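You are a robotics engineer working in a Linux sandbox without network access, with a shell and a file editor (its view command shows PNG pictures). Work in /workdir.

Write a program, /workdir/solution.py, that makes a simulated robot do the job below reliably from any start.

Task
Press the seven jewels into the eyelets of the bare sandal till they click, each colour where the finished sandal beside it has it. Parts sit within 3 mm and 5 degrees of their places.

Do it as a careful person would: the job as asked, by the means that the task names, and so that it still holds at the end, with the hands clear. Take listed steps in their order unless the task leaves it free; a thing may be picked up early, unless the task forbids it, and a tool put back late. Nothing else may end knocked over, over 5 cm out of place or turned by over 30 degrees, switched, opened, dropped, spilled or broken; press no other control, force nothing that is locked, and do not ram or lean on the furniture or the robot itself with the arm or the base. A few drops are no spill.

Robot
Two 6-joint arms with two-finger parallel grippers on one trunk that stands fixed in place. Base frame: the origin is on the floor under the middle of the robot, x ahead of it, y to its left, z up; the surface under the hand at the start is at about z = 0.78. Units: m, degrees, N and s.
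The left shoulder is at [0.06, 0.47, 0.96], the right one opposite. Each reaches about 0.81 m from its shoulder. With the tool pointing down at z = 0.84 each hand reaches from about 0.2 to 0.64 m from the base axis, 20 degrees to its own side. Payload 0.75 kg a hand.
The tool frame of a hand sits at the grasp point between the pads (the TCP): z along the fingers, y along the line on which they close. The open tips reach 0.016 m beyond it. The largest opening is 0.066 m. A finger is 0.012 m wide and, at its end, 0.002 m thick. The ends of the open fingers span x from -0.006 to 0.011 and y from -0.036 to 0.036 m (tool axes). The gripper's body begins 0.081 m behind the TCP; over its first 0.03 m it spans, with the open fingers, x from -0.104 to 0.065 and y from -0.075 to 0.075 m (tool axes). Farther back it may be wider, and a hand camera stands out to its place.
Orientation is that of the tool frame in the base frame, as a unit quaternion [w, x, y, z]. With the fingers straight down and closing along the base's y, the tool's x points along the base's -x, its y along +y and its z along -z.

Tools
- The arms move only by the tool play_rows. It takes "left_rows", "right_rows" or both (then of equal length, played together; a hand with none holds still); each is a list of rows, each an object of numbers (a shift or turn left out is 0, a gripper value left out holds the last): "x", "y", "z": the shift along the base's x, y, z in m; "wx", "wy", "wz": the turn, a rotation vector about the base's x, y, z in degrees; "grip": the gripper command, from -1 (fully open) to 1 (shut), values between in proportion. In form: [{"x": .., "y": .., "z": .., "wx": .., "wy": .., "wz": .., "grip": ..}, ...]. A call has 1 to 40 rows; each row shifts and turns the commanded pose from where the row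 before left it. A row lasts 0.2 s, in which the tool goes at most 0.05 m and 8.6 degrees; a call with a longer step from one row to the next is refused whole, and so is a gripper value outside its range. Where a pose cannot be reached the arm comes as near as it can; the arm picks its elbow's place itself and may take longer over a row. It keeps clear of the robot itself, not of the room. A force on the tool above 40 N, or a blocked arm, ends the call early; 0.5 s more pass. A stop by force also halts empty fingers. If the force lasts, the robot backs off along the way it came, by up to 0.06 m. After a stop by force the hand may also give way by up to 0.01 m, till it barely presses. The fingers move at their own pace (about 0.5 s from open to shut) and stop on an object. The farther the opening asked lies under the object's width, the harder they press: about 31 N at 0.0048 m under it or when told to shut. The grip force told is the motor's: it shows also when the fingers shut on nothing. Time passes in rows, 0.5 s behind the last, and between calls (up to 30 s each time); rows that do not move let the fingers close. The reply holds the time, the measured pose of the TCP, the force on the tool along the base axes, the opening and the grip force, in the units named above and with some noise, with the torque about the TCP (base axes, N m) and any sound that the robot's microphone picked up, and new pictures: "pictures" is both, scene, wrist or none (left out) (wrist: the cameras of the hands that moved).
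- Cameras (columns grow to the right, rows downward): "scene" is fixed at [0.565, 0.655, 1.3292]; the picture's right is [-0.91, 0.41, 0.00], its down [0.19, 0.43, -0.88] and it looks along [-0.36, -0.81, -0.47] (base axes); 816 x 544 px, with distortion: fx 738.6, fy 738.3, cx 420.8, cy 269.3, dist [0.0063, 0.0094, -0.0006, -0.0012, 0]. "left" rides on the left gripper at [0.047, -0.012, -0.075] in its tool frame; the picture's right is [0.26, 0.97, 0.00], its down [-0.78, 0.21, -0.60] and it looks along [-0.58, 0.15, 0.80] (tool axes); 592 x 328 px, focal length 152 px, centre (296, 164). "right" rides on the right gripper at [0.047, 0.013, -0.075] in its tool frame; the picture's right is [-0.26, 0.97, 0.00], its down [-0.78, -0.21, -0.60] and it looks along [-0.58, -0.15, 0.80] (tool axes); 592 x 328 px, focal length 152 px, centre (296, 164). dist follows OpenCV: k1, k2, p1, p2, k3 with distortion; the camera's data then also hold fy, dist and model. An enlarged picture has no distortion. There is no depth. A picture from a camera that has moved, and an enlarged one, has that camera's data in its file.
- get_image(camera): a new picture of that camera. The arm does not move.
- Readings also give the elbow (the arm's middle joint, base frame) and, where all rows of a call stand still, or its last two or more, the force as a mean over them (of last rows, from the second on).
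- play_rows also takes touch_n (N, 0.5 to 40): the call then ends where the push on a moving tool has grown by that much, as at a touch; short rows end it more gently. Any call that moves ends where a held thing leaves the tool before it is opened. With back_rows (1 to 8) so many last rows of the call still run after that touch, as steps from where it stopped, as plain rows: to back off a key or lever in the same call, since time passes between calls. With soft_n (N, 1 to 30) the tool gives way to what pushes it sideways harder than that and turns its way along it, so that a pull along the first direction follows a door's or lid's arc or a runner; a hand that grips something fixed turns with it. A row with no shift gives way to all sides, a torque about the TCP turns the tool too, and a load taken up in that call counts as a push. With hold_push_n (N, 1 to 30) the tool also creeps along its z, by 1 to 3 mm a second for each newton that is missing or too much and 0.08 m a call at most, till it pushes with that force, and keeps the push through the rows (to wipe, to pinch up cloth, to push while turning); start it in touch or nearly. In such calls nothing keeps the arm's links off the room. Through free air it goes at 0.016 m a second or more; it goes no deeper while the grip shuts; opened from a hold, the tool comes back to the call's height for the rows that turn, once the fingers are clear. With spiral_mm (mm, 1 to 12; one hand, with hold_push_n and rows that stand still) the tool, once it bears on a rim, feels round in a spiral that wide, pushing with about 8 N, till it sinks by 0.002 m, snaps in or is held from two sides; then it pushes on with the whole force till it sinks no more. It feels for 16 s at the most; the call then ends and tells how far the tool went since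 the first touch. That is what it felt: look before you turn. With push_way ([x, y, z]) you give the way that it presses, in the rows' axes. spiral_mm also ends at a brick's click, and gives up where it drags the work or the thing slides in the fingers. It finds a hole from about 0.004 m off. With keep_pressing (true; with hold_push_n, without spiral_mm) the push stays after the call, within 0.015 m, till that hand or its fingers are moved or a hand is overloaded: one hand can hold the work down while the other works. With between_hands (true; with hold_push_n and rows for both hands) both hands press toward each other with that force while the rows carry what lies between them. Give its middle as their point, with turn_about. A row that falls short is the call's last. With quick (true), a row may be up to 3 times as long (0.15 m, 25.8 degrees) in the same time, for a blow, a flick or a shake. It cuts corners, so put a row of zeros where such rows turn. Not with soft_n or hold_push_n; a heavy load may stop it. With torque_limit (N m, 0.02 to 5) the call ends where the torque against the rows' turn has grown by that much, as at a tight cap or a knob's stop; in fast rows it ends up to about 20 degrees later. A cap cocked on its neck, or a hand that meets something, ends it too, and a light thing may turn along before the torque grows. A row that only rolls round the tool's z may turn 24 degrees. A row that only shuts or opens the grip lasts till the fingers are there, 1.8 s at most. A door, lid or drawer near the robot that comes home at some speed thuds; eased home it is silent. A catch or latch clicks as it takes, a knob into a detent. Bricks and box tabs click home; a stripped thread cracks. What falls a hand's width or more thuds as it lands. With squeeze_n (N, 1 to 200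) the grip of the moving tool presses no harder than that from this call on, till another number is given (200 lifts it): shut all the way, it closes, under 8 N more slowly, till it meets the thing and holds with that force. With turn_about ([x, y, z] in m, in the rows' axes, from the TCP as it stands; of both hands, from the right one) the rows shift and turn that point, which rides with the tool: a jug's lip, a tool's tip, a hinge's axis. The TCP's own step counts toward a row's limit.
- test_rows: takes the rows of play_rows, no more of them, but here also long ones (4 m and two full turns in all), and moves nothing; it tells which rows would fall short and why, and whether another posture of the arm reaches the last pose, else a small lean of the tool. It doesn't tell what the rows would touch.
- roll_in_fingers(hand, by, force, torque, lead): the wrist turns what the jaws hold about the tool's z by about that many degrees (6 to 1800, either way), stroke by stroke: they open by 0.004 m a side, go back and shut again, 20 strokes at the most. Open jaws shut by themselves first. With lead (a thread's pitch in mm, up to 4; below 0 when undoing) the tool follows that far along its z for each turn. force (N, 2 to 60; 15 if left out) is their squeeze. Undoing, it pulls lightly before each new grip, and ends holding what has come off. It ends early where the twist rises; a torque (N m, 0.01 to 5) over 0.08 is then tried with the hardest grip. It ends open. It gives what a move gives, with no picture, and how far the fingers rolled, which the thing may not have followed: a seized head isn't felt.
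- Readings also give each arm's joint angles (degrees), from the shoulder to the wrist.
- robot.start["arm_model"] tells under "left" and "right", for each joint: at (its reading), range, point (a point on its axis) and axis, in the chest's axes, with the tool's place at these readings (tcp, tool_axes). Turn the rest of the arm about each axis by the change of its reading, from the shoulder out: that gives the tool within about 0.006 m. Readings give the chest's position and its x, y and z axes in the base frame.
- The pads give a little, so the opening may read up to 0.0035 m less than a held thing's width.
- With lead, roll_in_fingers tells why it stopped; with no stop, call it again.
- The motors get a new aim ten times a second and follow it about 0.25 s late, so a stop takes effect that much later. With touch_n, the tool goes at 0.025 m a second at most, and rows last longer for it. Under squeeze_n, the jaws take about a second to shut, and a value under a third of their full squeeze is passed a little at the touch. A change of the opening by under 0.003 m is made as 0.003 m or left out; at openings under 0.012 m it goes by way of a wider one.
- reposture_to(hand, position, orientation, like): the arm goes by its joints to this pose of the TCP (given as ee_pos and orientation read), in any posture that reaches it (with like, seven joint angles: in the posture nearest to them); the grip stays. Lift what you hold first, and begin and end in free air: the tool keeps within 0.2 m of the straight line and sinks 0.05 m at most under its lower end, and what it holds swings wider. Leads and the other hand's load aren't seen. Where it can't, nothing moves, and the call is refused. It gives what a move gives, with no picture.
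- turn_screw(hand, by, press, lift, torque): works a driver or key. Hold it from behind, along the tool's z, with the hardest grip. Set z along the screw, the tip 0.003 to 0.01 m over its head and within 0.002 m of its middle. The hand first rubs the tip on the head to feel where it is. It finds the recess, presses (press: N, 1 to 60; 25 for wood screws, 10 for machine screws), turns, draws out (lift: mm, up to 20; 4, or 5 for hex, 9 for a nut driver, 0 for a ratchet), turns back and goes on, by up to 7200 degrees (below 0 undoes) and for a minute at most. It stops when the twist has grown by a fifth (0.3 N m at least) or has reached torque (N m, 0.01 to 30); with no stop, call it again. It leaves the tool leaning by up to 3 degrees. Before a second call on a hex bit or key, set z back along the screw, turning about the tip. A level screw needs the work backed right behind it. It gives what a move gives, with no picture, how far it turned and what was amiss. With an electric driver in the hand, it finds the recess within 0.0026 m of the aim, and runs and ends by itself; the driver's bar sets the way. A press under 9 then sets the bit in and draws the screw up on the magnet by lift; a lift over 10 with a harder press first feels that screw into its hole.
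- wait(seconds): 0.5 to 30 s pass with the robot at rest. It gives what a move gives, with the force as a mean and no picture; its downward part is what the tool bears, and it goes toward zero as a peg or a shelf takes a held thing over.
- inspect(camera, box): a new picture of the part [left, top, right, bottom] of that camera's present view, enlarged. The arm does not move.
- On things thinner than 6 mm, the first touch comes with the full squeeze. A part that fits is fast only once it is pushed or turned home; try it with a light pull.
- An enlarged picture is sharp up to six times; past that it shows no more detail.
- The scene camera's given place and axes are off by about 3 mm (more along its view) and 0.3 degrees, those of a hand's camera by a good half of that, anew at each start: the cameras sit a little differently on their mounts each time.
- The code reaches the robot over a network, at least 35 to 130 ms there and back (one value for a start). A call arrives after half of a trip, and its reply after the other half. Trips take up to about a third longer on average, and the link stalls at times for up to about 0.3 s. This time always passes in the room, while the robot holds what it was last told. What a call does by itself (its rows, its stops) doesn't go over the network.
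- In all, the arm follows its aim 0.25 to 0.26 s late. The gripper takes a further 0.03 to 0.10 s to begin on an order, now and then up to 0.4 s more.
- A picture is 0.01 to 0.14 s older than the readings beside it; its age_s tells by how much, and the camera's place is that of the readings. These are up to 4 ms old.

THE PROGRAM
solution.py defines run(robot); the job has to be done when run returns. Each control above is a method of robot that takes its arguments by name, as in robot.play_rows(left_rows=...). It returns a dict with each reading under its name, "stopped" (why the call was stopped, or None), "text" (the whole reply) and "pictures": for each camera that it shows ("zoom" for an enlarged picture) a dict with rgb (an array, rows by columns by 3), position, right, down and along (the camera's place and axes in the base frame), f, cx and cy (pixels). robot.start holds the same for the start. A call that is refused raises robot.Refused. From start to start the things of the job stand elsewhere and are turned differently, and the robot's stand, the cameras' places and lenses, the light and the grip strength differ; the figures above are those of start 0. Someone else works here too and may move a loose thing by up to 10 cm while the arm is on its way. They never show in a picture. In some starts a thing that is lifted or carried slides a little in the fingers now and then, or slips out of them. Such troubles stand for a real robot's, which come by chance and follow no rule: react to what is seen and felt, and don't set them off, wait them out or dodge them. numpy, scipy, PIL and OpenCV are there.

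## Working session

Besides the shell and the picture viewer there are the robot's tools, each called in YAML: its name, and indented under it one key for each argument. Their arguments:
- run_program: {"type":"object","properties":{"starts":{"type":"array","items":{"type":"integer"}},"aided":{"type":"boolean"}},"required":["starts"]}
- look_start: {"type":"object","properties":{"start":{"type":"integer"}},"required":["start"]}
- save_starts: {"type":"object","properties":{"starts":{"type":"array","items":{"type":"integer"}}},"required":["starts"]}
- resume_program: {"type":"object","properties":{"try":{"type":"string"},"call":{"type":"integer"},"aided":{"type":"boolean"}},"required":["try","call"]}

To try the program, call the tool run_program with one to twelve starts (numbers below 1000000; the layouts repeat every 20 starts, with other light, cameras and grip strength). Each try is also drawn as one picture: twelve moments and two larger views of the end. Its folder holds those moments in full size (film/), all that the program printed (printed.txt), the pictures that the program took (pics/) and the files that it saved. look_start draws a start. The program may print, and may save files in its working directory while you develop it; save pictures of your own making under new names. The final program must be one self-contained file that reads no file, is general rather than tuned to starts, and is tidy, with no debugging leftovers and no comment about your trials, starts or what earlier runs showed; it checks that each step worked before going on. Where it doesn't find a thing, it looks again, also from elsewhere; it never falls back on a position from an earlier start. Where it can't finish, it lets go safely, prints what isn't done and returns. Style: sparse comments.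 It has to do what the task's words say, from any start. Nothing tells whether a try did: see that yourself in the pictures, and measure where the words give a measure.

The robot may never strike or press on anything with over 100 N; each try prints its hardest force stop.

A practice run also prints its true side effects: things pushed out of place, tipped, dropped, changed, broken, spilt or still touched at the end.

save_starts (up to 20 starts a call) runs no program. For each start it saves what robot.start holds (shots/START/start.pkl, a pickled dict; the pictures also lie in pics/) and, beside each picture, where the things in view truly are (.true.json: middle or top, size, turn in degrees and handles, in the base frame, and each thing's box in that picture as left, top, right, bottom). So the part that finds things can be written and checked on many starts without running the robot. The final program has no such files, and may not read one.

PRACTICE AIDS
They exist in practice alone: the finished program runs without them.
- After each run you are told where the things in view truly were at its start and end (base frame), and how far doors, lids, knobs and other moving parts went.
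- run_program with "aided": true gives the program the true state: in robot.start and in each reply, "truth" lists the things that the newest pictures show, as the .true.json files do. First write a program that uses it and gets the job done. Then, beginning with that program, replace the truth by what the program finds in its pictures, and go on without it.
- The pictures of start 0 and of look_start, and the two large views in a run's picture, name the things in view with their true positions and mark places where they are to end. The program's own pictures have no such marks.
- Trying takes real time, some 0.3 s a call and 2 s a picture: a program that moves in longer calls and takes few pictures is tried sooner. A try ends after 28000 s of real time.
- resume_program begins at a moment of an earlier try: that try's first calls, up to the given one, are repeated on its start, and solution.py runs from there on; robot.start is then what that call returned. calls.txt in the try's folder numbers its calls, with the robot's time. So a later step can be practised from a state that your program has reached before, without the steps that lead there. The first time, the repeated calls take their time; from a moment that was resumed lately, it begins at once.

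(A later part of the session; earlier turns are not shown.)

```bash
cd /workdir && sed -n 1,520p solution.py
```

```text
import contextlib
import copy
import functools
import itertools

import cv2
import numpy as np
from scipy.optimize import least_squares
from scipy.spatial.transform import Rotation

MM = 1e-3
AHEAD, LEFT, UP = np.eye(3)
DOWN = np.diag([-1.0, 1.0, -1.0])
TABLE = 0.78


class Failed(Exception):
    """A step did not work."""


class NotFound(Failed):
    """A search all over the table was in vain."""


def unit(v):
    v = np.asarray(v, float)
    return v / np.maximum(np.linalg.norm(v, axis=-1, keepdims=True), 1e-12)


def norm(v):
    return float(np.linalg.norm(v))


def cross(a, b):
    return np.array([a[1] * b[2] - a[2] * b[1], a[2] * b[0] - a[0] * b[2], a[0] * b[1] - a[1] * b[0]])


def turn(w):
    return cv2.Rodrigues(np.array(w, float))[0]


def about(axis, degrees):
    return turn(unit(axis) * np.radians(degrees))


def turn_of(R):
    return Rotation.from_matrix(R).as_rotvec()


def angle(a, b):
    return float(np.degrees(np.arccos(np.clip(unit(a) @ unit(b), -1, 1))))


def turn_onto(a, b):
    """Smallest rotation that takes direction a to direction b."""
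    w = cross(unit(a), unit(b))
    return about(w if norm(w) > 1e-9 else frame_along(a)[:, 0], angle(a, b))


def frame_along(z, x_hint=None):
    z = unit(z)
    if x_hint is None or norm(cross(z, x_hint)) < 1e-6:
        x_hint = np.eye(3)[np.argmin(np.abs(z))]
    y = unit(cross(z, x_hint))
    return np.column_stack([cross(y, z), y, z])


class Pose:
    def __init__(self, R=np.eye(3), p=(0, 0, 0)):
        self.R, self.p = np.array(R, float), np.array(p, float)

    def __call__(self, points):
        return np.asarray(points) @ self.R.T + self.p

    def __mul__(self, other):
        return Pose(self.R @ other.R, self(other.p))

    def inv(self):
        return Pose(self.R.T, -self.R.T @ self.p)

    def shifted(self, d):
        return Pose(self.R, self.p + d)

    def to(self, other):
        """Shift and rotation vector that lead to the other pose."""
        return np.r_[other.p - self.p, turn_of(other.R @ self.R.T)]

    def moved(self, step):
        return Pose(turn(step[3:]) @ self.R, self.p + step[:3])

    @property
    def z(self):
        return self.R[:, 2]


def level(pose):
    return Pose(turn_onto(pose.z, UP) @ pose.R, pose.p)


def pose_of_picture(pic):
    R = np.column_stack([pic["right"], pic["down"], pic["along"]])
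    return Pose(Rotation.from_matrix(R).as_matrix(), pic["position"])


# ---------------------------------------------------------------- pictures

def plain_tones(rgb, light):
    return rgb @ np.float32([[0.15, 0.15, 0.08], [0.8, -0.8, 0.0], [0.4, 0.4, -0.8]]).T / (light[..., None] + 40)


def ratio_tones(rgb, light):
    """Brass that mirrors a dark ground keeps its outline only in the ratios of the colours."""
    return np.log(rgb + 15) @ np.float32([[0.08, 0.08, 0.04], [0.6, -0.6, 0.0], [0.24, 0.36, -0.6]]).T


class View:
    """A picture with its camera's pose, and a mask of what the own fingers hide."""

    def __init__(self, rgb, f, centre, pose):
        self.f, self.c, self.pose = float(f), np.array(centre, float), pose
        self.rgb = cv2.GaussianBlur(rgb.astype(np.float32), (0, 0), 0.7)
        self.size = np.array(rgb.shape[1::-1])
        self.hidden = np.zeros(rgb.shape[:2], np.uint8)
        self.tones = plain_tones

    def project(self, X):
        d = (np.asarray(X) - self.pose.p) @ self.pose.R
        return d[..., :2] / np.maximum(d[..., 2:], 1e-4) * self.f + self.c

    def depth(self, X):
        return (np.asarray(X) - self.pose.p) @ self.pose.z

    def ray(self, uv):
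        d = (np.asarray(uv, float) - self.c) / self.f
        return unit(np.concatenate([d, np.ones_like(d[..., :1])], -1) @ self.pose.R.T)

    def on_level(self, uv, z):
        d = self.ray(uv)
        return self.pose.p + d * (z - self.pose.p[2]) / np.minimum(d[..., 2:], -0.05)

    def sample(self, uv, image=None):
        uv = np.asarray(uv, np.float32) - 0.5
        flat = uv if uv.ndim == 3 else uv.reshape(1, -1, 2)
        out = cv2.remap(self.rgb if image is None else image, flat, None, cv2.INTER_LINEAR,
                        borderMode=cv2.BORDER_REPLICATE)
        return out if uv.ndim == 3 else out[0]

    def sees(self, uv, margin=2):
        inside = ((uv > margin) & (uv < self.size - margin)).all(-1)
        ij = np.clip(uv, 0, self.size - 1).astype(int)
        return inside & (self.hidden[ij[..., 1], ij[..., 0]] == 0)

    def hide(self, corners, margin=1.0 * MM):
        hull = cv2.convexHull(np.clip(self.project(corners), -2e4, 2e4).astype(np.int32))
        cv2.fillConvexPoly(self.hidden, hull, 1)
        cv2.polylines(self.hidden, [hull], True, 1, int(2 * margin * self.f / max(self.depth(corners).max(), 0.02)) + 1)

    def warped(self, homography, size):
        """Picture and mask of what is unseen, for a mapping from new pixels to own ones."""
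        half = np.array([[1, 0, 0.5], [0, 1, 0.5], [0, 0, 1]])
        H = np.linalg.inv(half) @ homography @ half
        flags = cv2.INTER_LINEAR | cv2.WARP_INVERSE_MAP
        rgb = cv2.warpPerspective(self.rgb, H, size, flags=flags, borderMode=cv2.BORDER_REPLICATE)
        return rgb, cv2.warpPerspective(self.hidden, H, size, flags=flags, borderValue=1)

    def matrix(self):
        return np.array([[self.f, 0, self.c[0]], [0, self.f, self.c[1]], [0, 0, 1]])

    def facing(self, X, metres_a_pixel, side):
        """The surroundings of X as a camera pointed straight at it would show them."""
        d = X - self.pose.p
        pose = Pose(frame_along(d, self.pose.R[:, 0]), self.pose.p)
        f = norm(d) / metres_a_pixel
        K = np.array([[f, 0, side / 2], [0, f, side / 2], [0, 0, 1]])
        shrink = self.f / self.depth(X) * metres_a_pixel
        source = self
        if shrink > 1.5:
            source = View(cv2.GaussianBlur(self.rgb, (0, 0), 0.35 * shrink), self.f, self.c, self.pose)
            source.hidden = self.hidden
        rgb, hidden = source.warped(self.matrix() @ self.pose.R.T @ pose.R @ np.linalg.inv(K), (side, side))
        out = View(rgb, f, (side / 2, side / 2), pose)
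        out.rgb, out.hidden = rgb, hidden
        return out

    def plan(self, z, corner, metres_a_pixel, size):
        """Top view of the level z; columns run along x and rows along y."""
        M = np.array([[metres_a_pixel, 0, corner[0]], [0, metres_a_pixel, corner[1]], [0, 0, z]])
        M[:, 2] -= self.pose.p
        rgb, hidden = self.warped(self.matrix() @ self.pose.R.T @ M, size)
        j, i = np.meshgrid(np.arange(size[0]), np.arange(size[1]))
        ahead = self.pose.z @ M
        return rgb, (hidden > 0) | (ahead[0] * j + ahead[1] * i + ahead[2] < 0.02)


def nearest_edges(view, X, tangent, reach):
    """For outline points: pixel, normal, offset of the best colour edge along it, and its strength."""
    uv = view.project(X)
    t = unit(view.project(X + 1e-4 * tangent) - uv)
    n = np.column_stack([-t[:, 1], t[:, 0]])
    step = max(0.5, reach / 10)
    s = np.arange(-reach - step, reach + 1.01 * step, step)
    at = uv[:, None] + n[:, None] * s[None, :, None]
    gap = max(0.75, 0.7 * step) * n[:, None]
    side = 1.2 * t[:, None]
    a, b = ((view.sample(at + d + side) + view.sample(at + d - side)) / 2 for d in (gap, -gap))
    light = (a + b).mean(axis=(1, 2))[:, None] / 2
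    g = np.linalg.norm(view.tones(a, light) - view.tones(b, light), axis=2)
    peak = (g[:, 1:-1] >= g[:, :-2]) & (g[:, 1:-1] >= g[:, 2:])
    k = 1 + np.argmax(peak * np.sqrt(g[:, 1:-1]) * np.exp(-0.7 * (s[1:-1] / reach) ** 2), axis=1)
    i = np.arange(len(X))
    lo, mid, hi = g[i, k - 1], g[i, k], g[i, k + 1]
    offset = s[k] + step * np.clip(0.5 * (lo - hi) / np.minimum(lo - 2 * mid + hi, -1e-6), -1, 1)
    strength = mid * peak[i, k - 1] * view.sees(uv) * view.sees(uv + n * offset[:, None])
    return uv, n, offset, strength


def fit_outline(view, outline, pose, spread, reaches, prior=None):
    """Rigid pose whose outline lies on the picture's edges, and the share of it that does.

    outline(eye) gives points, tangents and weights as seen from eye in the model's frame;
    spread holds the six standard deviations around the prior pose, in the base's axes."""
    prior = prior or pose
    stiff = np.diag(1 / np.asarray(spread, float) ** 2)
    for reach in reaches:
        X, T, w = outline(pose.inv()(view.pose.p))
        X = pose(X)
        _, n, offset, strength = nearest_edges(view, X, T @ pose.R.T, reach)
        d = (X - view.pose.p) @ view.pose.R
        lift = np.column_stack([n, -(n * d[:, :2]).sum(1) / d[:, 2]]) * (view.f / d[:, 2:]) @ view.pose.R.T
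        J = np.hstack([lift, np.cross(X - pose.p, lift)])
        w = w * np.clip(strength / 0.06, 0, 1)
        back = pose.to(prior)
        step = np.zeros(6)
        for width in (reach, 0.5 * reach, 0.3 * reach):
            width = max(width, 0.7)
            k = w / (1 + ((offset - J @ step) / width) ** 2) ** 2 / max(1.0, 0.1 * reach ** 2)
            step = np.linalg.solve(J.T @ (k[:, None] * J) + stiff, J.T @ (k * offset) + stiff @ back)
        pose = pose.moved(step)
    return pose, support(view, outline, pose)


def support(view, outline, pose, least=0.4):
    """Share of the outline in sight that lies on edges; less in sight than least counts against it."""
    X, T, w = outline(pose.inv()(view.pose.p))
    uv, _, offset, strength = nearest_edges(view, pose(X), T @ pose.R.T, 2.5)
    seen = w * view.sees(uv)
    good = np.clip(strength / 0.06, 0, 1) / (1 + (offset / 1.2) ** 4)
    return float((seen * good).sum() / max(seen.sum(), least * w.sum()))


SECTORS = 8


def sector_of(tangents):
    return np.round(np.arctan2(tangents[:, 0], -tangents[:, 1]) / np.pi * SECTORS).astype(int) % SECTORS


def edge_sectors(rgb, hidden, tones=plain_tones):
    """Strength of edges, by the direction across them."""
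    tone = tones(rgb, cv2.blur(rgb.mean(2), (9, 9)))
    gx, gy = cv2.Sobel(tone, -1, 1, 0) / 4, cv2.Sobel(tone, -1, 0, 1) / 4
    xx, yy, xy = (gx * gx).sum(2), (gy * gy).sum(2), (gx * gy).sum(2)
    strength, across = np.sqrt(xx + yy), 0.5 * np.arctan2(2 * xy, xx - yy)
    strength = strength / (strength + 0.06) * (strength > 0.8 * cv2.blur(strength, (5, 5)))
    return [np.where(hidden, 0.25, strength * np.cos(across - k * np.pi / SECTORS) ** 8).astype(np.float32)
            for k in range(SECTORS)]


def shifted(image, d):
    return cv2.warpAffine(image, np.float32([[1, 0, -d[0]], [0, 1, -d[1]]]), image.shape[::-1])


def fit_parts(view, parts, guess, within, spread):
    """Pose of a rigid thing whose separate parts, given by parts(eye), are each sought first."""
    pieces = parts(guess.inv()(view.pose.p))
    centres = np.array([X.mean(0) for X, _, _ in pieces])
    pixel, reach = 0.5 * MM, int(within / 0.5e-3) + 8
    near, span = view.facing(guess(centres.mean(0)), pixel, 2 * (reach + 130)), 2 * reach + 1
    edges = edge_sectors(near.rgb, near.hidden > 0)
    maps = []
    for X, T, _ in pieces:
        uv = near.project(guess(X))
        sectors = sector_of(near.project(guess(X + 1e-4 * T)) - uv)
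        corners = np.clip(uv, reach, near.size - reach - 1).astype(int) - reach
        maps.append(sum(edges[s][v:v + span, u:u + span] for (u, v), s in zip(corners, sectors)) / len(X))
    loose = [cv2.GaussianBlur(cv2.dilate(m, np.ones((5, 5))), (0, 0), 1) for m in maps]
    spots = near.project(guess(centres))
    arms = spots - spots.mean(0)
    options = []
    for roll in np.unique(np.round(np.linspace(-2, 2, 9) * spread[5], 2)):
        for growth in np.linspace(-1.3, 1.3, 7) * within / view.depth(guess.p):
            moves = growth * arms + roll * arms[:, ::-1] * [-1, 1]
            _, score, _, at = cv2.minMaxLoc(sum(shifted(m, d) for m, d in zip(loose, moves)))
            options.append((score, at + moves))
    found, trust = [], []
    v, u = np.mgrid[:span, :span]
    for m, spot, at in zip(maps, spots, max(options, key=lambda option: option[0])[1]):
        _, score, _, peak = cv2.minMaxLoc(m * (np.hypot(u - at[0], v - at[1]) < 5))
        found.append(spot + peak - reach)
        trust.append(max(score - 0.27, 0.0) * 4)

    def misfit(step):
        gaps = (near.project(guess.moved(step)(centres)) - found) * np.array(trust)[:, None]
        return np.r_[gaps.ravel(), step / spread]

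    pose = guess.moved(least_squares(misfit, np.zeros(6), loss="soft_l1", x_scale=spread).x)
    reaches = [max(2.0, r * MM * view.f / view.depth(pose.p)) for r in (1.2, 1.0, 0.7, 0.5, 0.4)]
    return fit_outline(view, lambda eye: joined(parts(eye)), pose, spread, reaches, guess)


def circle(centre, radius, count):
    a = np.arange(count) * 2 * np.pi / count
    ring = np.column_stack([np.cos(a), np.sin(a), 0 * a])
    return centre + radius * ring, np.column_stack([-ring[:, 1], ring[:, 0], 0 * a]), np.ones(count)


def line(a, b, count):
    a, b = np.asarray(a, float), np.asarray(b, float)
    s = (np.arange(count)[:, None] + 0.5) / count
    return a + s * (b - a), np.tile(unit(b - a), (count, 1)), np.ones(count)


def joined(parts):
    return tuple(np.concatenate(column) for column in zip(*parts))


# ---------------------------------------------------------------- arms

JOINTS = [0, 1, 3, 4, 5, 6]
STIFFNESS = np.array([45.0, 148.0, 130.0, 20.0, 20.0, 20.0])
FULL_OPENING = 0.066


class Chain:
    """Kinematics of one arm."""

    def __init__(self, model, chest):
        self.at = np.radians(np.array(model["at"])[JOINTS])
        self.range = np.radians(np.array(model["range"])[JOINTS])
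        self.points = chest(np.array(model["point"])[JOINTS])
        self.axes = unit(np.array(model["axis"])[JOINTS]) @ chest.R.T
        self.tool = chest * Pose(Rotation.from_matrix(np.array(model["tool_axes"]).T).as_matrix(), model["tcp"])
        self.shoulder = self.points[1]

    def forward(self, q):
        R, t, points, axes = np.eye(3), np.zeros(3), [], []
        for point, axis, change in zip(self.points, self.axes, q - self.at):
            points.append(R @ point + t)
            axes.append(R @ axis)
            R = R @ turn(axis * change)
            t = points[-1] - R @ point
        pose = Pose(R, t) * self.tool
        return pose, np.vstack([np.cross(axes, pose.p - np.array(points)).T, np.transpose(axes)])

    def inverse(self, pose, q):
        """Joint angles for the pose, found from q on, and what remains of the way."""
        q = np.array(q, float)
        for _ in range(40):
            now, J = self.forward(q)
            miss = now.to(pose)
            if np.abs(miss).max() < 1e-6:
                break
            step = np.linalg.solve(J.T @ J + (1e-7 + 0.01 * miss @ miss) * np.eye(6), J.T @ miss)
            q += step / max(1.0, np.abs(step).max() / 0.5)
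        return q, norm(miss)

    def posture(self, pose):
        """Elbow-up joint angles for the pose, or None if it is not well within reach."""
        wrist = pose.p - 0.2 * pose.z - self.shoulder
        if norm(wrist) > 0.66:
            return None
        before = self.tool.p - 0.2 * self.tool.z - self.shoulder
        swing = np.arctan2(wrist[1], wrist[0]) - np.arctan2(before[1], before[0])
        q = np.array([self.at[0] + swing * self.axes[0, 2], 0.3, 1.3, 0.0, 1.3, 0.0])
        now = self.forward(q)[0]
        roll = turn_of(now.R.T @ turn_onto(pose.z, now.z) @ pose.R)[2]
        q[5] = roll * np.sign(self.axes[5] @ self.tool.z)
        q, miss = self.inverse(pose, q)
        q[3:] = (q[3:] + np.pi) % (2 * np.pi) - np.pi
        if q[4] < 0:
            q[3:] = q[3] - np.pi * np.sign(q[3]), -q[4], q[5] - np.pi * np.sign(q[5])
        inside = (q > self.range[:, 0] + 0.12).all() and (q < self.range[:, 1] - 0.08).all()
        return q if miss < 1e-4 and inside and q[2] > np.radians(30) and q[4] > np.radians(12) else None


class Arm:
    """Moves one arm exactly, by leading each joint's command by what its friction holds back."""

    def __init__(self, robot, side, sounds):
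        start = robot.start
        self.robot, self.side, self.sounds = robot, side, sounds
        self.chain = Chain(start["arm_model"][side], Pose(np.array(start["chest axes"]).T, start["chest position"]))
        self.lead, self.lean = np.zeros(6), np.zeros(3)
        self.read(start)

    def read(self, reply):
        w, x, y, z = reply[self.side + "_orientation"]
        told = Pose(Rotation.from_quat([x, y, z, w]).as_matrix(), reply[self.side + "_ee_pos"])
        self.pose = self.plumbed(told)
        q = np.radians(np.array(reply[self.side + "_joint angles"])[JOINTS])
        model, J = self.chain.forward(q)
        weight = np.array([9.0, 9.0, 9.0, 1.0, 1.0, 1.0])
        self.q = q + np.linalg.solve(J.T @ (weight[:, None] * J) + np.eye(6), J.T @ (weight * model.to(told)))
        self.width = reply[self.side + "_gripper_width"]
        self.force = np.array(reply.get(self.side + "_mean force", reply[self.side + "_contact_force"]))
        self.hear(reply)

    def hear(self, reply):
        self.sounds.extend(str(reply.get("heard", "")).split(", "))

    @property
    def grounded(self):
        return self.force[2] > 9

    def plane(self, pose):
        return frame_along(UP, pose.p - self.chain.shoulder)

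    def plumbed(self, pose, sign=1):
        """The pose with the hand's lean against its readings put in, or taken out."""
        return Pose(turn(sign * self.plane(pose) @ self.lean) @ pose.R, pose.p)

    def slack(self):
        out = norm((self.pose.p - self.chain.shoulder)[:2])
        return np.radians([0.14, 0.2 + 1.1 * out, 0.4, 0.16, 0.2, 0.1])

    def play(self, poses, grip=None, rest=0, **options):
        rows = []
        for a, b in zip(poses, poses[1:]):
            step = a.to(b)
            parts = int(max(norm(step[:3]) / 0.049, np.degrees(norm(step[3:])) / 8.5)) + 1
            values = np.r_[step[:3], np.degrees(step[3:])] / parts
            rows += [dict(zip(("x", "y", "z", "wx", "wy", "wz"), map(float, values))) for _ in range(parts)]
        rows += [{} for _ in range(rest)]
        if grip is not None:
            rows[0]["grip"] = float(grip)
        for k in range(0, len(rows), 40):
            reply = self.robot.play_rows(**{self.side + "_rows": rows[k:k + 40]}, **options)
            self.read(reply)
            if reply["stopped"]:
                break
        return reply["stopped"]

    def near_posture(self, goal):
        """Joint angles for a goal close by; joints that hardly need to move are left where they stick."""
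        q = self.chain.inverse(goal, self.q)[0]
        stays = np.abs(q - self.q) < np.radians([0.05, 0.05, 0.6, 0.1, 0.05, 0.4])
        J = self.chain.forward(q)[1] * np.array([1, 1, 1, 0.03, 0.03, 0.03])[:, None]
        back = (self.q - q) * stays
        free = J * ~stays
        return q + back - np.linalg.solve(free.T @ free + 1e-5 * np.eye(6), free.T @ J @ back)

    def move(self, goal, pace=0.035, rest=1):
        way, goal = self.pose.to(goal), self.plumbed(goal, -1)
        q0, q1 = self.q, self.chain.posture(goal)
        if q1 is None or (norm(way[:3]) < 0.1 and norm(way[3:]) < 0.5):
            q1 = self.near_posture(goal)
        p0, p1 = self.chain.forward(q0)[0].p, self.chain.forward(q1)[0].p
        count = int(max(norm(p1 - p0) / pace, np.abs(q1 - q0).max() / 0.13)) + 1
        track = [q0]
        for s in np.r_[np.arange(1, count), count - 0.35, count - 0.1, count] / count:
            q = q0 + s * (q1 - q0)
            track.append(self.chain.inverse(Pose(self.chain.forward(q)[0].R, p0 + s * (p1 - p0)), q)[0])
        slack, lead = self.slack(), self.lead
        aims = [q0 + lead]
        for before, q in zip(track, track[1:]):
            lead = np.clip(lead + 40 * (q - before), -slack, slack)
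            if len(aims) == 1:
                aims.append(q0 + 0.5 * (self.lead + lead))
            aims.append(q + lead)
        stopped = self.play([self.chain.forward(q)[0] for q in aims], rest=rest)
        self.lead = aims[-1] - self.q
        if not self.grounded:
            self.lead = np.clip(self.lead, -slack, slack) if norm(q1 - q0) < 0.05 else lead
        if stopped:
            self.lead = np.zeros(6)
            raise Failed(f"the {self.side} arm was stopped ({stopped})")

    def shift(self, step, pace=0.035):
        self.move(self.pose.shifted(step), pace)

    def travel(self, goal, clear=TABLE + 0.125):
        """Goes to the goal at a height that clears the sandals."""
        for pose in (self.pose, goal):
            if pose.p[2] < clear - 0.005:
                self.move(pose.shifted(UP * (clear - pose.p[2])))
        self.move(goal)

    def bend_elbow(self):
        """Leads out of a stretched posture: with the wrist at its stop, only the elbow can pitch the tool farther."""
        cocked = np.r_[self.q[:4], self.chain.range[4, 1], self.q[5]]
        track = [*np.linspace(self.q, cocked, 5), *np.linspace(cocked, cocked + np.radians([0, -15, 30, 0, 0, 0]), 8)]
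        self.play([self.chain.forward(q)[0] for q in track], rest=1)

    def strain(self, pose):
        """How awkward the pose is: a stretched arm is inexact, and the wrist must keep room to turn."""
        q = self.chain.posture(self.plumbed(pose, -1))
        if q is None:
            return np.inf
        q = np.degrees(q)
        return 2 * max(0, 58 - q[2]) + 2 * max(0, abs(q[5]) - 160) + max(0, 25 - q[4]) + max(0, abs(q[3]) - 100)

    def touch_down(self, pose):
        """Lowers the hand through the pose till something holds it up, then takes the load off."""
        self.move(pose.shifted(0.012 * UP), pace=0.008)
        for depth in np.arange(-0.006, 0.017, 0.004):
            goal = pose.shifted(-depth * UP)
            self.move(goal, pace=0.003)
            if self.grounded or self.pose.p[2] - goal.p[2] > 0.004:
                break
        self.let_up(self.q + self.lead)

    def press(self, forces):
        """Presses straight down till it snaps or slides, then lets up. Each joint is led by what it will yield."""
        start, aim = self.plumbed(self.pose, -1), self.q + self.lead
        for force in forces:
            sunk = start.p[2] - self.pose.p[2]
            if "snap" in self.sounds or sunk > 0.004:
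                break
            q = self.chain.inverse(start.shifted(-sunk * UP), self.q)[0]
            before, aim = aim, q + self.lead - force * self.chain.forward(q)[1][2] / STIFFNESS
```

```bash
cd /workdir && sed -n 520,1100p solution.py
```

```text
            before, aim = aim, q + self.lead - force * self.chain.forward(q)[1][2] / STIFFNESS
            if self.play([self.chain.forward(q)[0] for q in np.linspace(before, aim, 4)], rest=3):
                return
        self.let_up(aim)

    def let_up(self, aim):
        self.play([self.chain.forward(q)[0] for q in np.linspace(aim, self.q, 4)])
        self.lead = np.zeros(6)


# ---------------------------------------------------------------- jewels

# Radius and height of a jewel from the pin's tip to the stone's top, about the middle of its brass cup.
PROFILE = MM * np.array([(0, -11.25), (1.3, -11.25), (2.4, -9.85), (2.4, -8.75), (2.1, -8.25), (2.1, -4.25),
                         (7.3, -4.25), (8, -3.55), (8, 4.25), (6.9, 4.25), (6.6, 6.3), (4.2, 8.1), (0, 8.1)])
BASE, RIM, STONE = 7, 8, 9
HALF_CUP, TOP, PIN_LENGTH = 4.25 * MM, 8.1 * MM, 7 * MM


def radius_at(z):
    return np.interp(z, PROFILE[:, 1] + 1e-8 * np.arange(len(PROFILE)), PROFILE[:, 0], left=-1, right=-1)


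def extent(cosine):
    """How far a jewel reaches in a direction that makes this cosine with its axis."""
    return (PROFILE @ [np.sqrt(max(0.0, 1 - cosine ** 2)), cosine]).max()


def jewel_outline(eye):
    """Edges of a jewel that show from eye."""
    far, azimuth = np.hypot(eye[0], eye[1]), np.arctan2(eye[1], eye[0])
    run = np.diff(PROFILE, axis=0)
    normal = unit(np.column_stack([run[:, 1], -run[:, 0]]))
    level = normal[:, 0] * PROFILE[:-1, 0] + normal[:, 1] * (PROFILE[:-1, 1] - eye[2])
    parts = []
    for k, (r, z) in enumerate(PROFILE[1:-1], 1):
        X, T, w = circle((0, 0, z), r, int(r / 0.13e-3))
        towards = X[:, :2] @ eye[:2] / r
        below, above = normal[k - 1, 0] * towards > level[k - 1], normal[k, 0] * towards > level[k]
        crease = k == STONE or (k == RIM and eye[2] < z) or (k == BASE and eye[2] < -0.5 * far)
        keep = (below | above) if crease else below != above
        parts.append((X[keep], T[keep], w[keep]))
    for k in np.flatnonzero(np.abs(level) < normal[:, 0] * far):
        for sign in (-1, 1):
            a = azimuth + sign * np.arccos(level[k] / (normal[k, 0] * far))
            ends = PROFILE[k:k + 2, [0, 0, 1]] * [np.cos(a), np.sin(a), 1]
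            parts.append(line(*ends, int(norm(run[k]) / 0.8e-3 + 0.7)))
    X, T, w = joined(parts)
    path = X[:, None] + unit(eye - X)[:, None] * MM * np.arange(1, 20, 1.3)[:, None]
    shown = ~(np.hypot(path[..., 0], path[..., 1]) < radius_at(path[..., 2]) - 0.15 * MM).any(1)
    return X[shown], T[shown], w[shown]


def jewel_faces(eye, points):
    """What the lines of sight through these points meet first: 0 nothing, 1 brass, 2 the stone."""
    path = points[:, None] - unit(eye - points)[:, None] * MM * np.arange(-13, 13, 0.4)[:, None]
    inside = np.hypot(path[..., 0], path[..., 1]) < radius_at(path[..., 2])
    height = path[np.arange(len(points)), inside.argmax(1), 2]
    return inside.any(1) * (1 + (height > PROFILE[STONE, 1]))


def brass_map(rgb):
    r, g, b = np.moveaxis(np.log(rgb + 6), -1, 0)
    return np.clip((g - b - 0.25) / 0.8, 0, 1) * np.clip((r - g + 0.12) / 0.12, 0, 1)


GRAIN, STAMP = 0.7 * MM, 41


@functools.lru_cache(maxsize=None)
def jewel_stamps():
    """Look of a jewel for axes spread evenly round a camera: axis, brass filter, edge pixels and their sectors."""
    stamps = []
    grid = (np.mgrid[:STAMP, :STAMP][::-1].reshape(2, -1).T - STAMP // 2) * GRAIN
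    for tilt in np.radians(np.arange(0, 181, 18)):
        count = max(1, round(24 * np.sin(tilt)))
        R = about([0, 1, 0], np.degrees(tilt))
        eye = np.array([0, 0, -0.15]) @ R
        faces = jewel_faces(eye, np.column_stack([grid, np.zeros(len(grid))]) @ R).reshape(STAMP, STAMP)
        brass, stone = (faces == 1) * 1.0, (faces == 2) * 1.0
        around = cv2.dilate(brass + stone, np.ones((7, 7))) - brass + stone
        weights = (brass / brass.sum() - around / around.sum()).astype(np.float32)
        X, T, _ = jewel_outline(eye)
        for roll in np.arange(count) * 360 / count:
            Q = about(UP, roll) @ R
            x, t = X[::2] @ Q.T, T[::2] @ Q.T
            pixels = np.round(x[:, :2] * 0.15 / (0.15 + x[:, 2:]) / GRAIN).astype(int) + STAMP // 2
            spin = cv2.getRotationMatrix2D((STAMP // 2, STAMP // 2), -roll, 1)
            stamps.append((Q[:, 2], cv2.warpAffine(weights, spin, (STAMP, STAMP)), pixels, sector_of(t)))
    return stamps


def jewel_guesses(view, place, within, axis=None, cone=180, count=7):
    """Rough poses of a jewel near place, the likeliest first."""
    span = 2 * int(within / GRAIN) + 1
    near = view.facing(place, GRAIN, span + STAMP - 1)
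    hidden = near.hidden > 0
    brass = np.where(hidden, 0.2, brass_map(near.rgb)).astype(np.float32)
    edges = edge_sectors(near.rgb, hidden, ratio_tones)
    found = []
    for direction, weights, pixels, sectors in jewel_stamps():
        direction = near.pose.R @ direction
        if axis is None or angle(direction, axis) < cone:
            score = sum(edges[s][v:v + span, u:u + span] for (u, v), s in zip(pixels, sectors)) / len(pixels)
            _, best, _, at = cv2.minMaxLoc(score + 0.6 * cv2.matchTemplate(brass, weights, cv2.TM_CCORR))
            spot = near.pose.p + near.ray(np.array(at) + STAMP / 2) * norm(place - near.pose.p)
            found.append((best, Pose(frame_along(direction), spot)))
    picked = []
    for score, pose in sorted(found, key=lambda item: -item[0]):
        if len(picked) < count and all(angle(pose.z, p.z) > 20 or norm(pose.p - p.p) > 5 * MM for _, p in picked):
            picked.append((score, pose))
    return [pose for score, pose in picked if score > 0.7 * picked[0][0]]


class Jewel:
    """A jewel's pose as one picture shows it, with how well it fits and its stone's tone."""

    def __init__(self, view, guess, within, lean, reaches=(2.2, 1.8, 1.4, 1.0, 0.8, 0.6, 0.4, 0.4)):
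        pixel = max(norm(guess.p - view.pose.p) / view.f, 0.2 * MM)
        near = view.facing(guess.p, pixel, 2 * int(0.02 / pixel))
        near.tones = ratio_tones
        reaches = [max(2.0, reach * MM / pixel) for reach in reaches]
        self.pose, self.fit = fit_outline(near, jewel_outline, guess, [within] * 3 + [lean] * 3, reaches)
        self.eye, self.lean = view.pose.p, lean
        points = self.pose.p + (np.mgrid[:STAMP, :STAMP].reshape(2, -1).T - STAMP // 2) * GRAIN @ near.pose.R[:, :2].T
        faces = jewel_faces(self.pose.inv()(self.eye), self.pose.inv()(points))
        uv = near.project(points)
        rgb, seen = near.sample(uv), near.sees(uv)
        stone = seen & (faces == 2)
        self.tone = np.median(rgb[stone], axis=0) if stone.sum() > 40 else None
        shown = float(seen[faces > 0].mean()) if faces.any() else 0.0
        self.score = self.fit - miscoloured(rgb, seen, faces) - max(0.0, 0.6 - shown)


def miscoloured(rgb, seen, faces):
    """Share of a jewel's area that is not brassy where it should be, or brassy where it should not."""
    brass, glare = brass_map(rgb), np.clip((rgb[:, :2].min(1) - 215) / 25, 0, 1)
    cup, stone = seen & (faces == 1), seen & (faces == 2)
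    away = cv2.distanceTransform(np.uint8(faces == 0).reshape(STAMP, STAMP), cv2.DIST_L2, 3).ravel()
    ground = np.percentile(np.append(brass[seen & (away > 4)], 0), 80)
    pale = (1 - np.clip(np.maximum(2 * brass, 0.8 * glare)[cup], 0, 1)).sum()
    wrong = max(0.3 * pale, 1.5 * pale - 0.4 * cup.sum() - 0.15 * stone.sum())
    wrong += np.clip(2 * brass[stone] - 0.6, 0, 1).sum()
    wrong += 1.5 * np.clip(3 * (brass[seen & (away > 1.5) & (away <= 4)] - ground - 0.2), 0, 1).sum()
    return wrong / max(cup.sum() + stone.sum(), 1)


def find_jewel(view, place, within, axis=None, cone=180):
    """The jewel near place that fits best. Seen end-on or poorly, it is taken to lean as expected."""
    def best_of(starts, lean, *reaches):
        jewels = [Jewel(view, start, 0.015, lean, *reaches) for start in starts]
        for jewel in jewels:
            jewel.score -= 10 * max(0.0, abs(view.depth(jewel.pose.p) - view.depth(place)) - within - 0.012)
        return max(jewels, key=lambda jewel: jewel.score)

    def at_best_distance(jewel):
        while 0.2 < jewel.score < 0.9 and view.depth(place) < 0.25:
            starts = [jewel.pose.shifted(share * (jewel.pose.p - view.pose.p)) for share in (-0.14, -0.07, 0.07, 0.14)]
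            other = best_of(starts, jewel.lean, (1.2, 1.0, 0.8, 0.6, 0.4, 0.4))
            if other.score < jewel.score + 0.03:
                return other if other.score > jewel.score else jewel
            jewel = other
        return jewel

    guesses = jewel_guesses(view, place, within, axis, cone)
    if not guesses:
        return None
    best = at_best_distance(best_of(guesses, 0.5))
    for expected in (UP, -UP) if axis is None else (axis,):
        aslant = 90 - abs(90 - angle(expected, view.pose.p - place))
        favour = 0.0018 * (50 - aslant) * (aslant < 40) + 0.08 * (axis is not None and best.score < 0.66)
        if favour and any(angle(guess.z, expected) < 40 for guess in guesses):
            for guess in jewel_guesses(view, place, within, expected, 14, 1):
                jewel = at_best_distance(best_of([Pose(frame_along(expected), guess.p)], 0.002))
                if jewel.score > best.score - favour:
                    return jewel
    return best


# ---------------------------------------------------------------- sandals

# A strap's frame lies in its middle eyelet, with y towards the toe and z along the eyelets.
EYELETS = MM * np.array([(0, 0, 0), (28, 0, -0.7), (-28, 0, -0.7), (15, 31, -2.3), (-15, 31, -2.3),
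                         (15, -31, 2.5), (-15, -31, 2.5)])
PLACES = ("centre", "middle right", "middle left", "toe right", "toe left", "heel right", "heel left")
RING = 5.6 * MM
SEAT = np.array([0, 0, 4.6 * MM])
STRAP_HEIGHT, INSOLE_HEIGHT = 0.069, 0.027
ALL_SET, NONE_SET = [True] * len(EYELETS), [False] * len(EYELETS)


def strap_parts(filled, eye):
    """Outlines of a strap's seven places: a jewel where one is set, else the eyelet."""
    parts = []
    for spot, full in zip(EYELETS, filled):
        if full:
            X, T, w = jewel_outline(eye - spot - SEAT)
            head = X[:, 2] > -4.3 * MM
            parts.append((X[head] + spot + SEAT, T[head], 0.4 * w[head]))
        else:
            parts.append(circle(spot, RING, 36))
    return parts


def fit_strap(view, guess, filled, within, lean):
    return fit_parts(view, functools.partial(strap_parts, filled), guess, within, np.array([within] * 3 + [lean] * 3))


def peaks(score, apart, count):
    score, found = score.copy(), []
    for _ in range(count):
        _, best, _, at = cv2.minMaxLoc(score)
        found.append((best, at))
        cv2.circle(score, at, apart, -1e9, -1)
    return found


def strap_guesses(view, place, reach):
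    """Rough poses of the patterns of seven light spots on a dark ground near place, the clearest first."""
    pixel = 1.5 * MM
    side = int(2 * reach / pixel)
    corner = place[:2] - reach
    rgb, hidden = view.plan(place[2], corner, pixel, (side, side))
    light = np.log(rgb.max(2) + 15)
    ground = cv2.morphologyEx(light, cv2.MORPH_OPEN, np.ones((17, 17)))
    spots = np.where(hidden, 0.1, cv2.GaussianBlur(np.minimum(light - ground, 0.8), (0, 0), 2.2)).astype(np.float32)
    between = [(a + b) / 2 for a, b in itertools.combinations(EYELETS, 2) if 0.031 < norm(a - b) < 0.04]
    options = []
    for yaw, scale in itertools.product(range(0, 180, 6), (0.92, 1.0, 1.1)):
        R = about(UP, yaw)[:2] * scale / pixel
        on = np.array([shifted(spots, R @ spot) for spot in EYELETS])
        off = np.mean([shifted(spots, R @ spot) for spot in between], axis=0)
        options.append((on.mean(0) + on.min(0) - 2 * off, yaw, scale))
    scores = np.array([option[0] for option in options])
    guesses = []
    for score, (u, v) in peaks(scores.max(0), 30, 4):
        _, yaw, scale = options[scores[:, v, u].argmax()]
        spot = np.r_[corner + pixel * np.array([u + 0.5, v + 0.5]), place[2]]
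        if score > 0.1:
            guesses.append(Pose(about(UP, yaw), view.pose.p + (spot - view.pose.p) / scale))
    return guesses


def toe_ahead(view, strap):
    """How clearly the insole runs on behind the strap rather than ahead of it."""
    patch = np.array([(x, y, INSOLE_HEIGHT - STRAP_HEIGHT) for x in (-0.012, 0, 0.012) for y in (0.11, 0.125, 0.14)])
    warmth = []
    for sign in (-1, 1):
        uv = view.project(strap(patch * [1, sign, 1]))
        rgb = np.log(view.sample(uv)[view.sees(uv)] + 6)
        warmth.append(np.median(rgb[:, 0] - rgb[:, 2]) if len(rgb) > 2 else None)
    return 0.0 if None in warmth else float(warmth[0] - warmth[1])


def jewel_spots(view, place, reach, count):
    """Places near place that show a round brassy thing of a jewel's size."""
    side = int(2 * reach / MM)
    corner = place[:2] - reach
    rgb, hidden = view.plan(place[2], corner, MM, (side, side))
    rims = []
    for k, edges in enumerate(edge_sectors(rgb, hidden)):
        edges = cv2.GaussianBlur(cv2.dilate(edges, np.ones((3, 3))), (0, 0), 1.5)
        out = 8 * np.array([np.cos(k * np.pi / SECTORS), np.sin(k * np.pi / SECTORS)])
        rims += [shifted(edges, out), shifted(edges, -out)]
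    brass = cv2.dilate(cv2.blur(brass_map(rgb), (5, 5)), np.ones((11, 11)))
    score = np.exp(np.log(np.array(rims) + 0.05).mean(0)) * np.minimum(brass, 0.8) * ~hidden
    return [np.r_[corner + MM * (np.array(at) + 0.5), place[2]] for best, at in peaks(score, 15, count) if best > 0.07]


def bare_eyelets(view, strap):
    """For each place, whether it shows a brass ring round a dark hole."""
    bare = []
    for spot in EYELETS:
        middle, ring = (view.sample(view.project(strap(circle(spot, r, 16)[0]))) for r in (1.5 * MM, 4.4 * MM))
        bare.append(bool(brass_map(ring).mean() > 0.3 and middle.mean() < 0.9 * ring.mean()))
    return bare


def stone_tones(view, strap):
    top = np.vstack([circle(SEAT + 7 * MM * UP, r * MM, 12)[0] for r in (1.5, 3, 4.5)])
    return [np.median(view.sample(view.project(strap(spot + top))), axis=0) for spot in EYELETS]


# ---------------------------------------------------------------- the board

class Block:
    """A flat thing with rounded corners; its frame lies in the middle of its top."""

    def __init__(self, pose, half, radius, margin=0.0):
        self.pose, self.half, self.radius, self.margin = pose, np.array(half), radius, margin

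    def beside(self, points):
        d = np.abs(self.pose.inv()(points)[..., :2]) - self.half + self.radius
        return np.linalg.norm(np.maximum(d, 0), axis=-1) + np.minimum(d.max(-1), 0) - self.radius

    def clearance(self, points):
        return np.maximum(self.beside(points) - self.margin, self.pose.inv()(points)[..., 2] - MM)

    def placed(self, pose):
        return Block(pose * self.pose, self.half, self.radius, self.margin)

    def sides(self, pitch):
        parts = []
        for x, y, R in ((*self.half, 0), (*self.half[::-1], 90), (*self.half, 180), (*self.half[::-1], 270)):
            ends = (self.pose * Pose(about(UP, R)))([(x, self.radius - y, 0), (x, y - self.radius, 0)])
            parts.append(line(*ends, int(2 * y / pitch)))
        return parts


BOARD = Block(Pose(), (0.125, 0.23), 2 * MM)
RACK = Block(Pose(p=(-0.02, -0.165, 0.012)), (0.082, 0.042), 4 * MM)
HOLES = np.array([(x, y, 0) for x in (-0.06, -0.02, 0.02) for y in (-0.022, 0.022)] + [(0.06, 0, 0)])
SAMPLE_ON_BOARD = Pose(p=(0.062, 0.12, 0.058))
TABLE_TOP = Block(Pose(p=(0, 0, -0.012)), (9, 9), 0)
SANDAL = [Block(Pose(p=(0, -0.052, INSOLE_HEIGHT - STRAP_HEIGHT)), (0.036, 0.126), 0.034, 7 * MM),
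          Block(Pose(p=(0, 0.005, INSOLE_HEIGHT - STRAP_HEIGHT)), (0.052, 0.07), 0.04, 5 * MM),
          Block(Pose(), (0.048, 0.045), 0.01, 5 * MM)]
BOARD_LINES = joined(BOARD.sides(3 * MM) + RACK.sides(2 * MM) + [circle(h, 2.7 * MM, 12) for h in RACK.pose(HOLES)])


def fit_board(view, guess, within, swing, lean):
    """The board's pose, sought that far round the guess and turned by up to swing degrees, and how well it fits."""
    pixel = 0.008 * max(view.pose.p[2] - TABLE, 0.15)
    middle = view.on_level(view.size / 2, guess.p[2])
    reach, side = int(within / pixel), int(0.16 / pixel) * 2
    corner = middle[:2] - pixel * (side / 2 + reach)
    X, T, _ = BOARD_LINES
    levels = {z: edge_sectors(*view.plan(guess.p[2] + z, corner, pixel, (side + 2 * reach,) * 2)) for z in set(X[:, 2])}
    levels = {z: [cv2.GaussianBlur(edges - 0.25, (0, 0), 1.2) for edges in sectors] for z, sectors in levels.items()}
    options = []
    for yaw in range(-swing, swing + 1, 2):
        pose = guess * RACK.pose * Pose(about(UP, yaw)) * RACK.pose.inv()
        pixels = ((pose(X)[:, :2] - corner) / pixel).astype(int) - reach
        score = np.zeros((2 * reach, 2 * reach), np.float32)
        for (u, v), sector, z in zip(pixels, sector_of(T @ pose.R.T), X[:, 2]):
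            if 0 <= min(u, v) and max(u, v) < side:
                score += levels[z][sector][v:v + 2 * reach, u:u + 2 * reach]
        _, best, _, at = cv2.minMaxLoc(score)
        options.append((best, pose.shifted(np.r_[(np.array(at) - reach) * pixel, 0])))
    pose = max(options, key=lambda option: option[0])[1]
    return fit_outline(view, lambda eye: BOARD_LINES, pose, [0.01] * 3 + [lean] * 3, [8, 6, 5, 4, 3, 2, 2])


def settled(jewel):
    """A jewel that seems nearly upright or upside down stands just so."""
    pole = np.copysign(1, jewel.z[2]) * UP
    return Pose(frame_along(pole), jewel.p) if angle(jewel.z, pole) < 15 else jewel


def lowest(jewel):
    """Height of what the jewel lies on, or of the rim of the hole that it stands in."""
    if angle(jewel.z, UP) < 25:
        return jewel.p[2] - HALF_CUP
    return jewel.p[2] - extent(-jewel.z[2])


def blocks_round(jewel, eye, blocks):
    """The blocks that rise above a jewel's ground, moved along the line of sight till it rests on that ground."""
    sight, places = unit(jewel.p - eye), []
    for ground in blocks:
        depth = (jewel.p[2] - lowest(jewel) - ground.pose.inv()(jewel.p)[2]) / (sight @ ground.pose.z)
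        place = jewel.p + depth * sight
        higher = [block for block in blocks if ground.pose.inv()(block.pose.p)[2] > 3 * MM]
        amiss = max([0.0, ground.beside(place)] + [4 * MM - block.beside(place) for block in higher])
        places.append((abs(depth) + 6 * amiss, jewel.p - place, higher))
    _, shift, higher = min(places, key=lambda item: item[0])
    return [block.placed(Pose(p=shift)) for block in higher]


# ---------------------------------------------------------------- hands

TIP = 15.5 * MM
PAD = 3.5 * MM
WAY_IN = np.array([0.15, 0, 1])
BODY = MM * np.array([(x, s * y, z) for s in (-1, 1) for x, y, z in
                      ((-104, 30, -81), (-104, 30, -120), (65, 35, -72), (-30, 75, -81), (30, 75, -81))])
PIN, CUP = "pin", "cup"
GRIP_WIDTH = {PIN: (2.6 * MM, 5.8 * MM), CUP: (11 * MM, 20 * MM)}
GOOD_FIT = 0.52


def finger_corners(opening, sign, back):
    """Corners of a finger's cross-section that far behind its tip, in the tool's frame."""
    inner, outer = sign * opening / 2, sign * (opening / 2 + 1.5 * MM + 0.415 * back)
    near, far = 9.6 * MM + 0.206 * back, -0.6 * MM - 0.116 * back
    return np.array([(x, y, TIP - back) for x, y in ((far, inner), (near, inner), (near, outer), (far, outer))])


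def finger_parts(opening, eye):
    parts = []
    for sign in (-1, 1):
        tip, root = finger_corners(opening, sign, 0), finger_corners(opening, sign, 0.022)
        parts.append(joined([line(tip[2], root[2], 25), line(tip[0], tip[1], 14), line(tip[0], root[0], 20)]))
    return parts


@functools.lru_cache(maxsize=None)
def finger_points(opening):
    """Points that the fingertips pass on their way in, and points of the fingers higher up."""
    def section(back):
        corners = np.array([finger_corners(opening, sign, back) for sign in (-1, 1)])
        return np.vstack([*corners, *(corners + np.roll(corners, 1, axis=1)) / 2])

    return (np.vstack([section(0) - back * MM * WAY_IN for back in (0, 3, 6, 10, 16)]),
            np.vstack([section(back * MM) for back in (3, 6, 10, 15, 22, 32, 45)]))


class Grasp:
    """Where a jewel with this axis is to sit in the tool's frame, and the opening that leaves it so much play."""

    def __init__(self, part, axis, play, shift=(0, 0, 0)):
        R = frame_along(axis)
        if part == PIN:
            width, place = 5 * MM, np.array([4.5 * MM, 0, TIP - 5.2 * MM])
            place += axis * (3 * MM - cup_gap(Pose(R, place)))
        else:
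            width = extent(axis[1]) + extent(-axis[1])
            place = np.array([PAD, width / 2 - extent(axis[1]), TIP - 1.5 * MM - 3 * MM * norm(axis[:2])])
        self.part, self.local, self.opening = part, Pose(R, place + shift), round(width + play, 4)

    def tool(self, jewel, R, back=0.0):
        """The tool's pose nearest to the orientation R, that far short of the grasp."""
        R = turn_onto(R @ self.local.z, jewel.z) @ R
        return Pose(R, jewel.p - R @ (self.local.p + back * WAY_IN))

    def misfit(self, local, grounded):
        """Fingers that stand on the ground are as deep as they can be, so a little more depth is not missed."""
        miss = local.p - self.local.p
        miss[2] -= grounded * np.clip(miss[2], 0, 1.5 * MM)
        along, leeway = miss @ self.local.z, (1.8 if self.part == PIN else 1.3) * MM
        return max(abs(along) / leeway, norm(miss - along * self.local.z) / 2.2e-3, angle(local.z, self.local.z) / 8)


def cup_gap(local):
    """Distance from fingers that close round the pin to the underside of the cup."""
    corners = np.vstack([finger_corners(0, 1, back)[:2] for back in (0, 0.013)])
    return ((local.p - corners) @ local.z).min() - HALF_CUP


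class Hand(Arm):
    """An arm with its fingers and its camera."""

    def __init__(self, robot, side, sounds):
        super().__init__(robot, side, sounds)
        picture = robot.start["pictures"][side]
        self.given = self.pose.inv() * pose_of_picture(picture)
        self.mount = self.given
        self.wide = View(picture["rgb"], picture["f"], (picture["cx"], picture["cy"]), self.given)
        self.rest = Pose(DOWN, (0.33, np.copysign(0.33, self.chain.shoulder[1]), TABLE + 0.2))
        self.held = None

    def look(self, place, radius):
        """A picture that shows a ball of this radius round place as large as it can."""
        wide, local = self.wide, self.pose.inv()(place)
        R = frame_along(local - wide.pose.p)
        uv = wide.project(local + circle(0, radius, 12)[0] @ R.T)
        half = np.clip((np.ptp(uv, axis=0) / wide.size).max(), 1 / 6, 0.99) * wide.size / 2
        middle = np.clip((uv.min(0) + uv.max(0)) / 2, half, wide.size - half)
        reply = self.robot.inspect(camera=self.side, box=[int(round(b)) for b in np.r_[middle - half, middle + half]])
        self.hear(reply)
        picture = reply["pictures"]["zoom"]
        tool = self.plumbed(pose_of_picture(picture) * self.given.inv())
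        view = View(picture["rgb"], picture["f"], (picture["cx"], picture["cy"]), tool * self.mount)
        view.tool = tool
        for sign in (-1, 1):
            flare = 6 * MM * (sign * self.mount.p[1] > 0)
            view.hide(tool(np.vstack([finger_corners(self.width + MM, sign, 0),
                                      finger_corners(self.width + MM + flare, sign, 0.065)])))
        return view

    def plumb(self, view, thing):
        """Learns the hand's lean from a thing that stands level, and sets the view and the thing right."""
        R = turn_onto(thing.z, UP)
        self.lean += turn_of(R) @ self.plane(self.pose)
        fix = Pose(R, self.pose.p - R @ self.pose.p)
        self.pose, view.tool, view.pose = fix * self.pose, fix * view.tool, fix * view.pose
        return fix * thing

    def calibrate(self):
        """Finds where the camera sits relative to the open fingertips."""
        self.open_to(FULL_OPENING)
        best = 0.4
        for step in ((0, 0, 0), (0.06, 0, 0), (-0.03, 0, 0.05), (-0.08, 0, 0)):
            if self.q[2] < np.radians(18):
                self.bend_elbow()
            with contextlib.suppress(Failed):
                self.move(self.rest.shifted(step))
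            view = self.look(self.pose([PAD, 0, TIP - 0.006]), 0.026)
            view.hidden[:] = 0
            spread = np.array([0.004] * 3 + [1e-4] * 3)
            fingers, fit = fit_parts(view, functools.partial(finger_parts, FULL_OPENING), view.tool, 0.005, spread)
            if fit > best:
                best, self.mount = fit, fingers.inv() * view.pose
            if fit > 0.55:
                break

    def open_to(self, opening):
        self.held = None
        self.play([], grip=1 - 2 * opening / FULL_OPENING, rest=2, squeeze_n=200)

    def holds(self, part):
        return self.held is not None and GRIP_WIDTH[part][0] < self.width < GRIP_WIDTH[part][1]

    @property
    def loaded(self):
        return self.holds(PIN) or self.holds(CUP)

    def over(self, place, distance, slant=0.13):
        """The most upright pose from which the camera sees place ahead of the fingers."""
        local = np.array([self.given.p[0] - slant * (distance - self.given.p[2]), 0, distance])
        across = cross(place - self.chain.shoulder, UP)
        poses = [Pose(R, place - R @ local) for R in (about(across, tilt) @ DOWN for tilt in range(0, 60, 8))]
        costs = [0.4 * self.strain(pose) + angle(pose.z, -UP) for pose in poses]
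        if min(costs) == np.inf:
            raise Failed(f"the {self.side} hand does not reach there")
        return poses[int(np.argmin(costs))]

    def see(self, place, within, axis=None, cone=35):
        """The jewel near place; looks a second time, more widely, before it gives up."""
        for within, axis in ((within, axis), (max(1.5 * within, 0.015), None)):
            view = self.look(place, within + 0.014)
            jewel = find_jewel(view, place, within, axis, cone)
            if jewel and (jewel.score > GOOD_FIT or (within < 0.01 and jewel.fit > 0.7)):
                jewel.local = view.tool.inv() * jewel.pose
                return jewel
        raise Failed("the jewel is not where it was")

    def see_held(self):
        guess = self.pose * self.held
        jewel = self.see(guess.p, 0.006, guess.z)
        self.held = jewel.local
        return jewel

    def approach(self, jewel, grasp, R):
        """Comes within a short way of the grasp; the jewel's pose as it shows from there."""
        self.open_to(grasp.opening)
        self.move(grasp.tool(jewel, R, 0.04), 0.025)
        found = self.see(jewel.p, 0.018, jewel.z)
        end_on = abs(jewel.z @ unit(found.eye - jewel.p)) > 0.9
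        return Pose(jewel.R, found.pose.p) if end_on else found.pose

    def take(self, jewel, grasp, R):
        """Closes in on the jewel, picture by picture, and grips it."""
        planned = jewel.z
        for back, within, pace, tries in ((0.02, 0.008, 0.008, 3), (0.007, 0.005, 0.004, 1)):
            for _ in range(tries):
                self.move(grasp.tool(jewel, R, back), pace)
                found = self.see(jewel.p, within, jewel.z)
                jewel = found.pose
                if angle(jewel.z, planned) > 18:
                    raise Failed("the jewel lies otherwise than it seemed")
                if norm((found.local.p - grasp.local.p - back * WAY_IN)[:2]) < 1.3 * MM:
                    break
        for leeway in (1.0, 1.0, 1.1, 1.2, 1.3, 1.5):
            goal = grasp.tool(jewel, R)
            self.move(goal, pace=0.003)
            blocked = self.grounded or (goal.p - self.pose.p) @ goal.z > 4.5 * MM
            found = self.see(jewel.p, 0.005, jewel.z)
            jewel = found.pose
            if grasp.misfit(found.local, blocked) < leeway:
                break
            if blocked:
                raise Failed("something is in the fingers' way")
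        else:
            raise Failed("the fingers do not get round the jewel")
        self.held = self.snug_up(found, grasp).local if grasp.part == PIN else found.local
        for squeeze in (6, 200):
            self.play([], grip=1, rest=4, squeeze_n=squeeze)
            if not self.holds(grasp.part):
                self.open_to(grasp.opening)
                raise Failed("the fingers did not close on the jewel")

    def snug_up(self, found, grasp):
        """With the fingers nearly shut round the pin, moves them up to the cup, so that they get all of the pin."""
        self.play([], grip=1 - 2 * 8 * MM / FULL_OPENING, rest=3, squeeze_n=6)
        for _ in range(4):
            gap = cup_gap(found.local)
            if gap < 1.9 * MM:
                break
            miss = (found.local.p - grasp.local.p) * [1, 0, 1]
            miss += found.local.z * (gap - 0.9 * MM - miss @ found.local.z)
```

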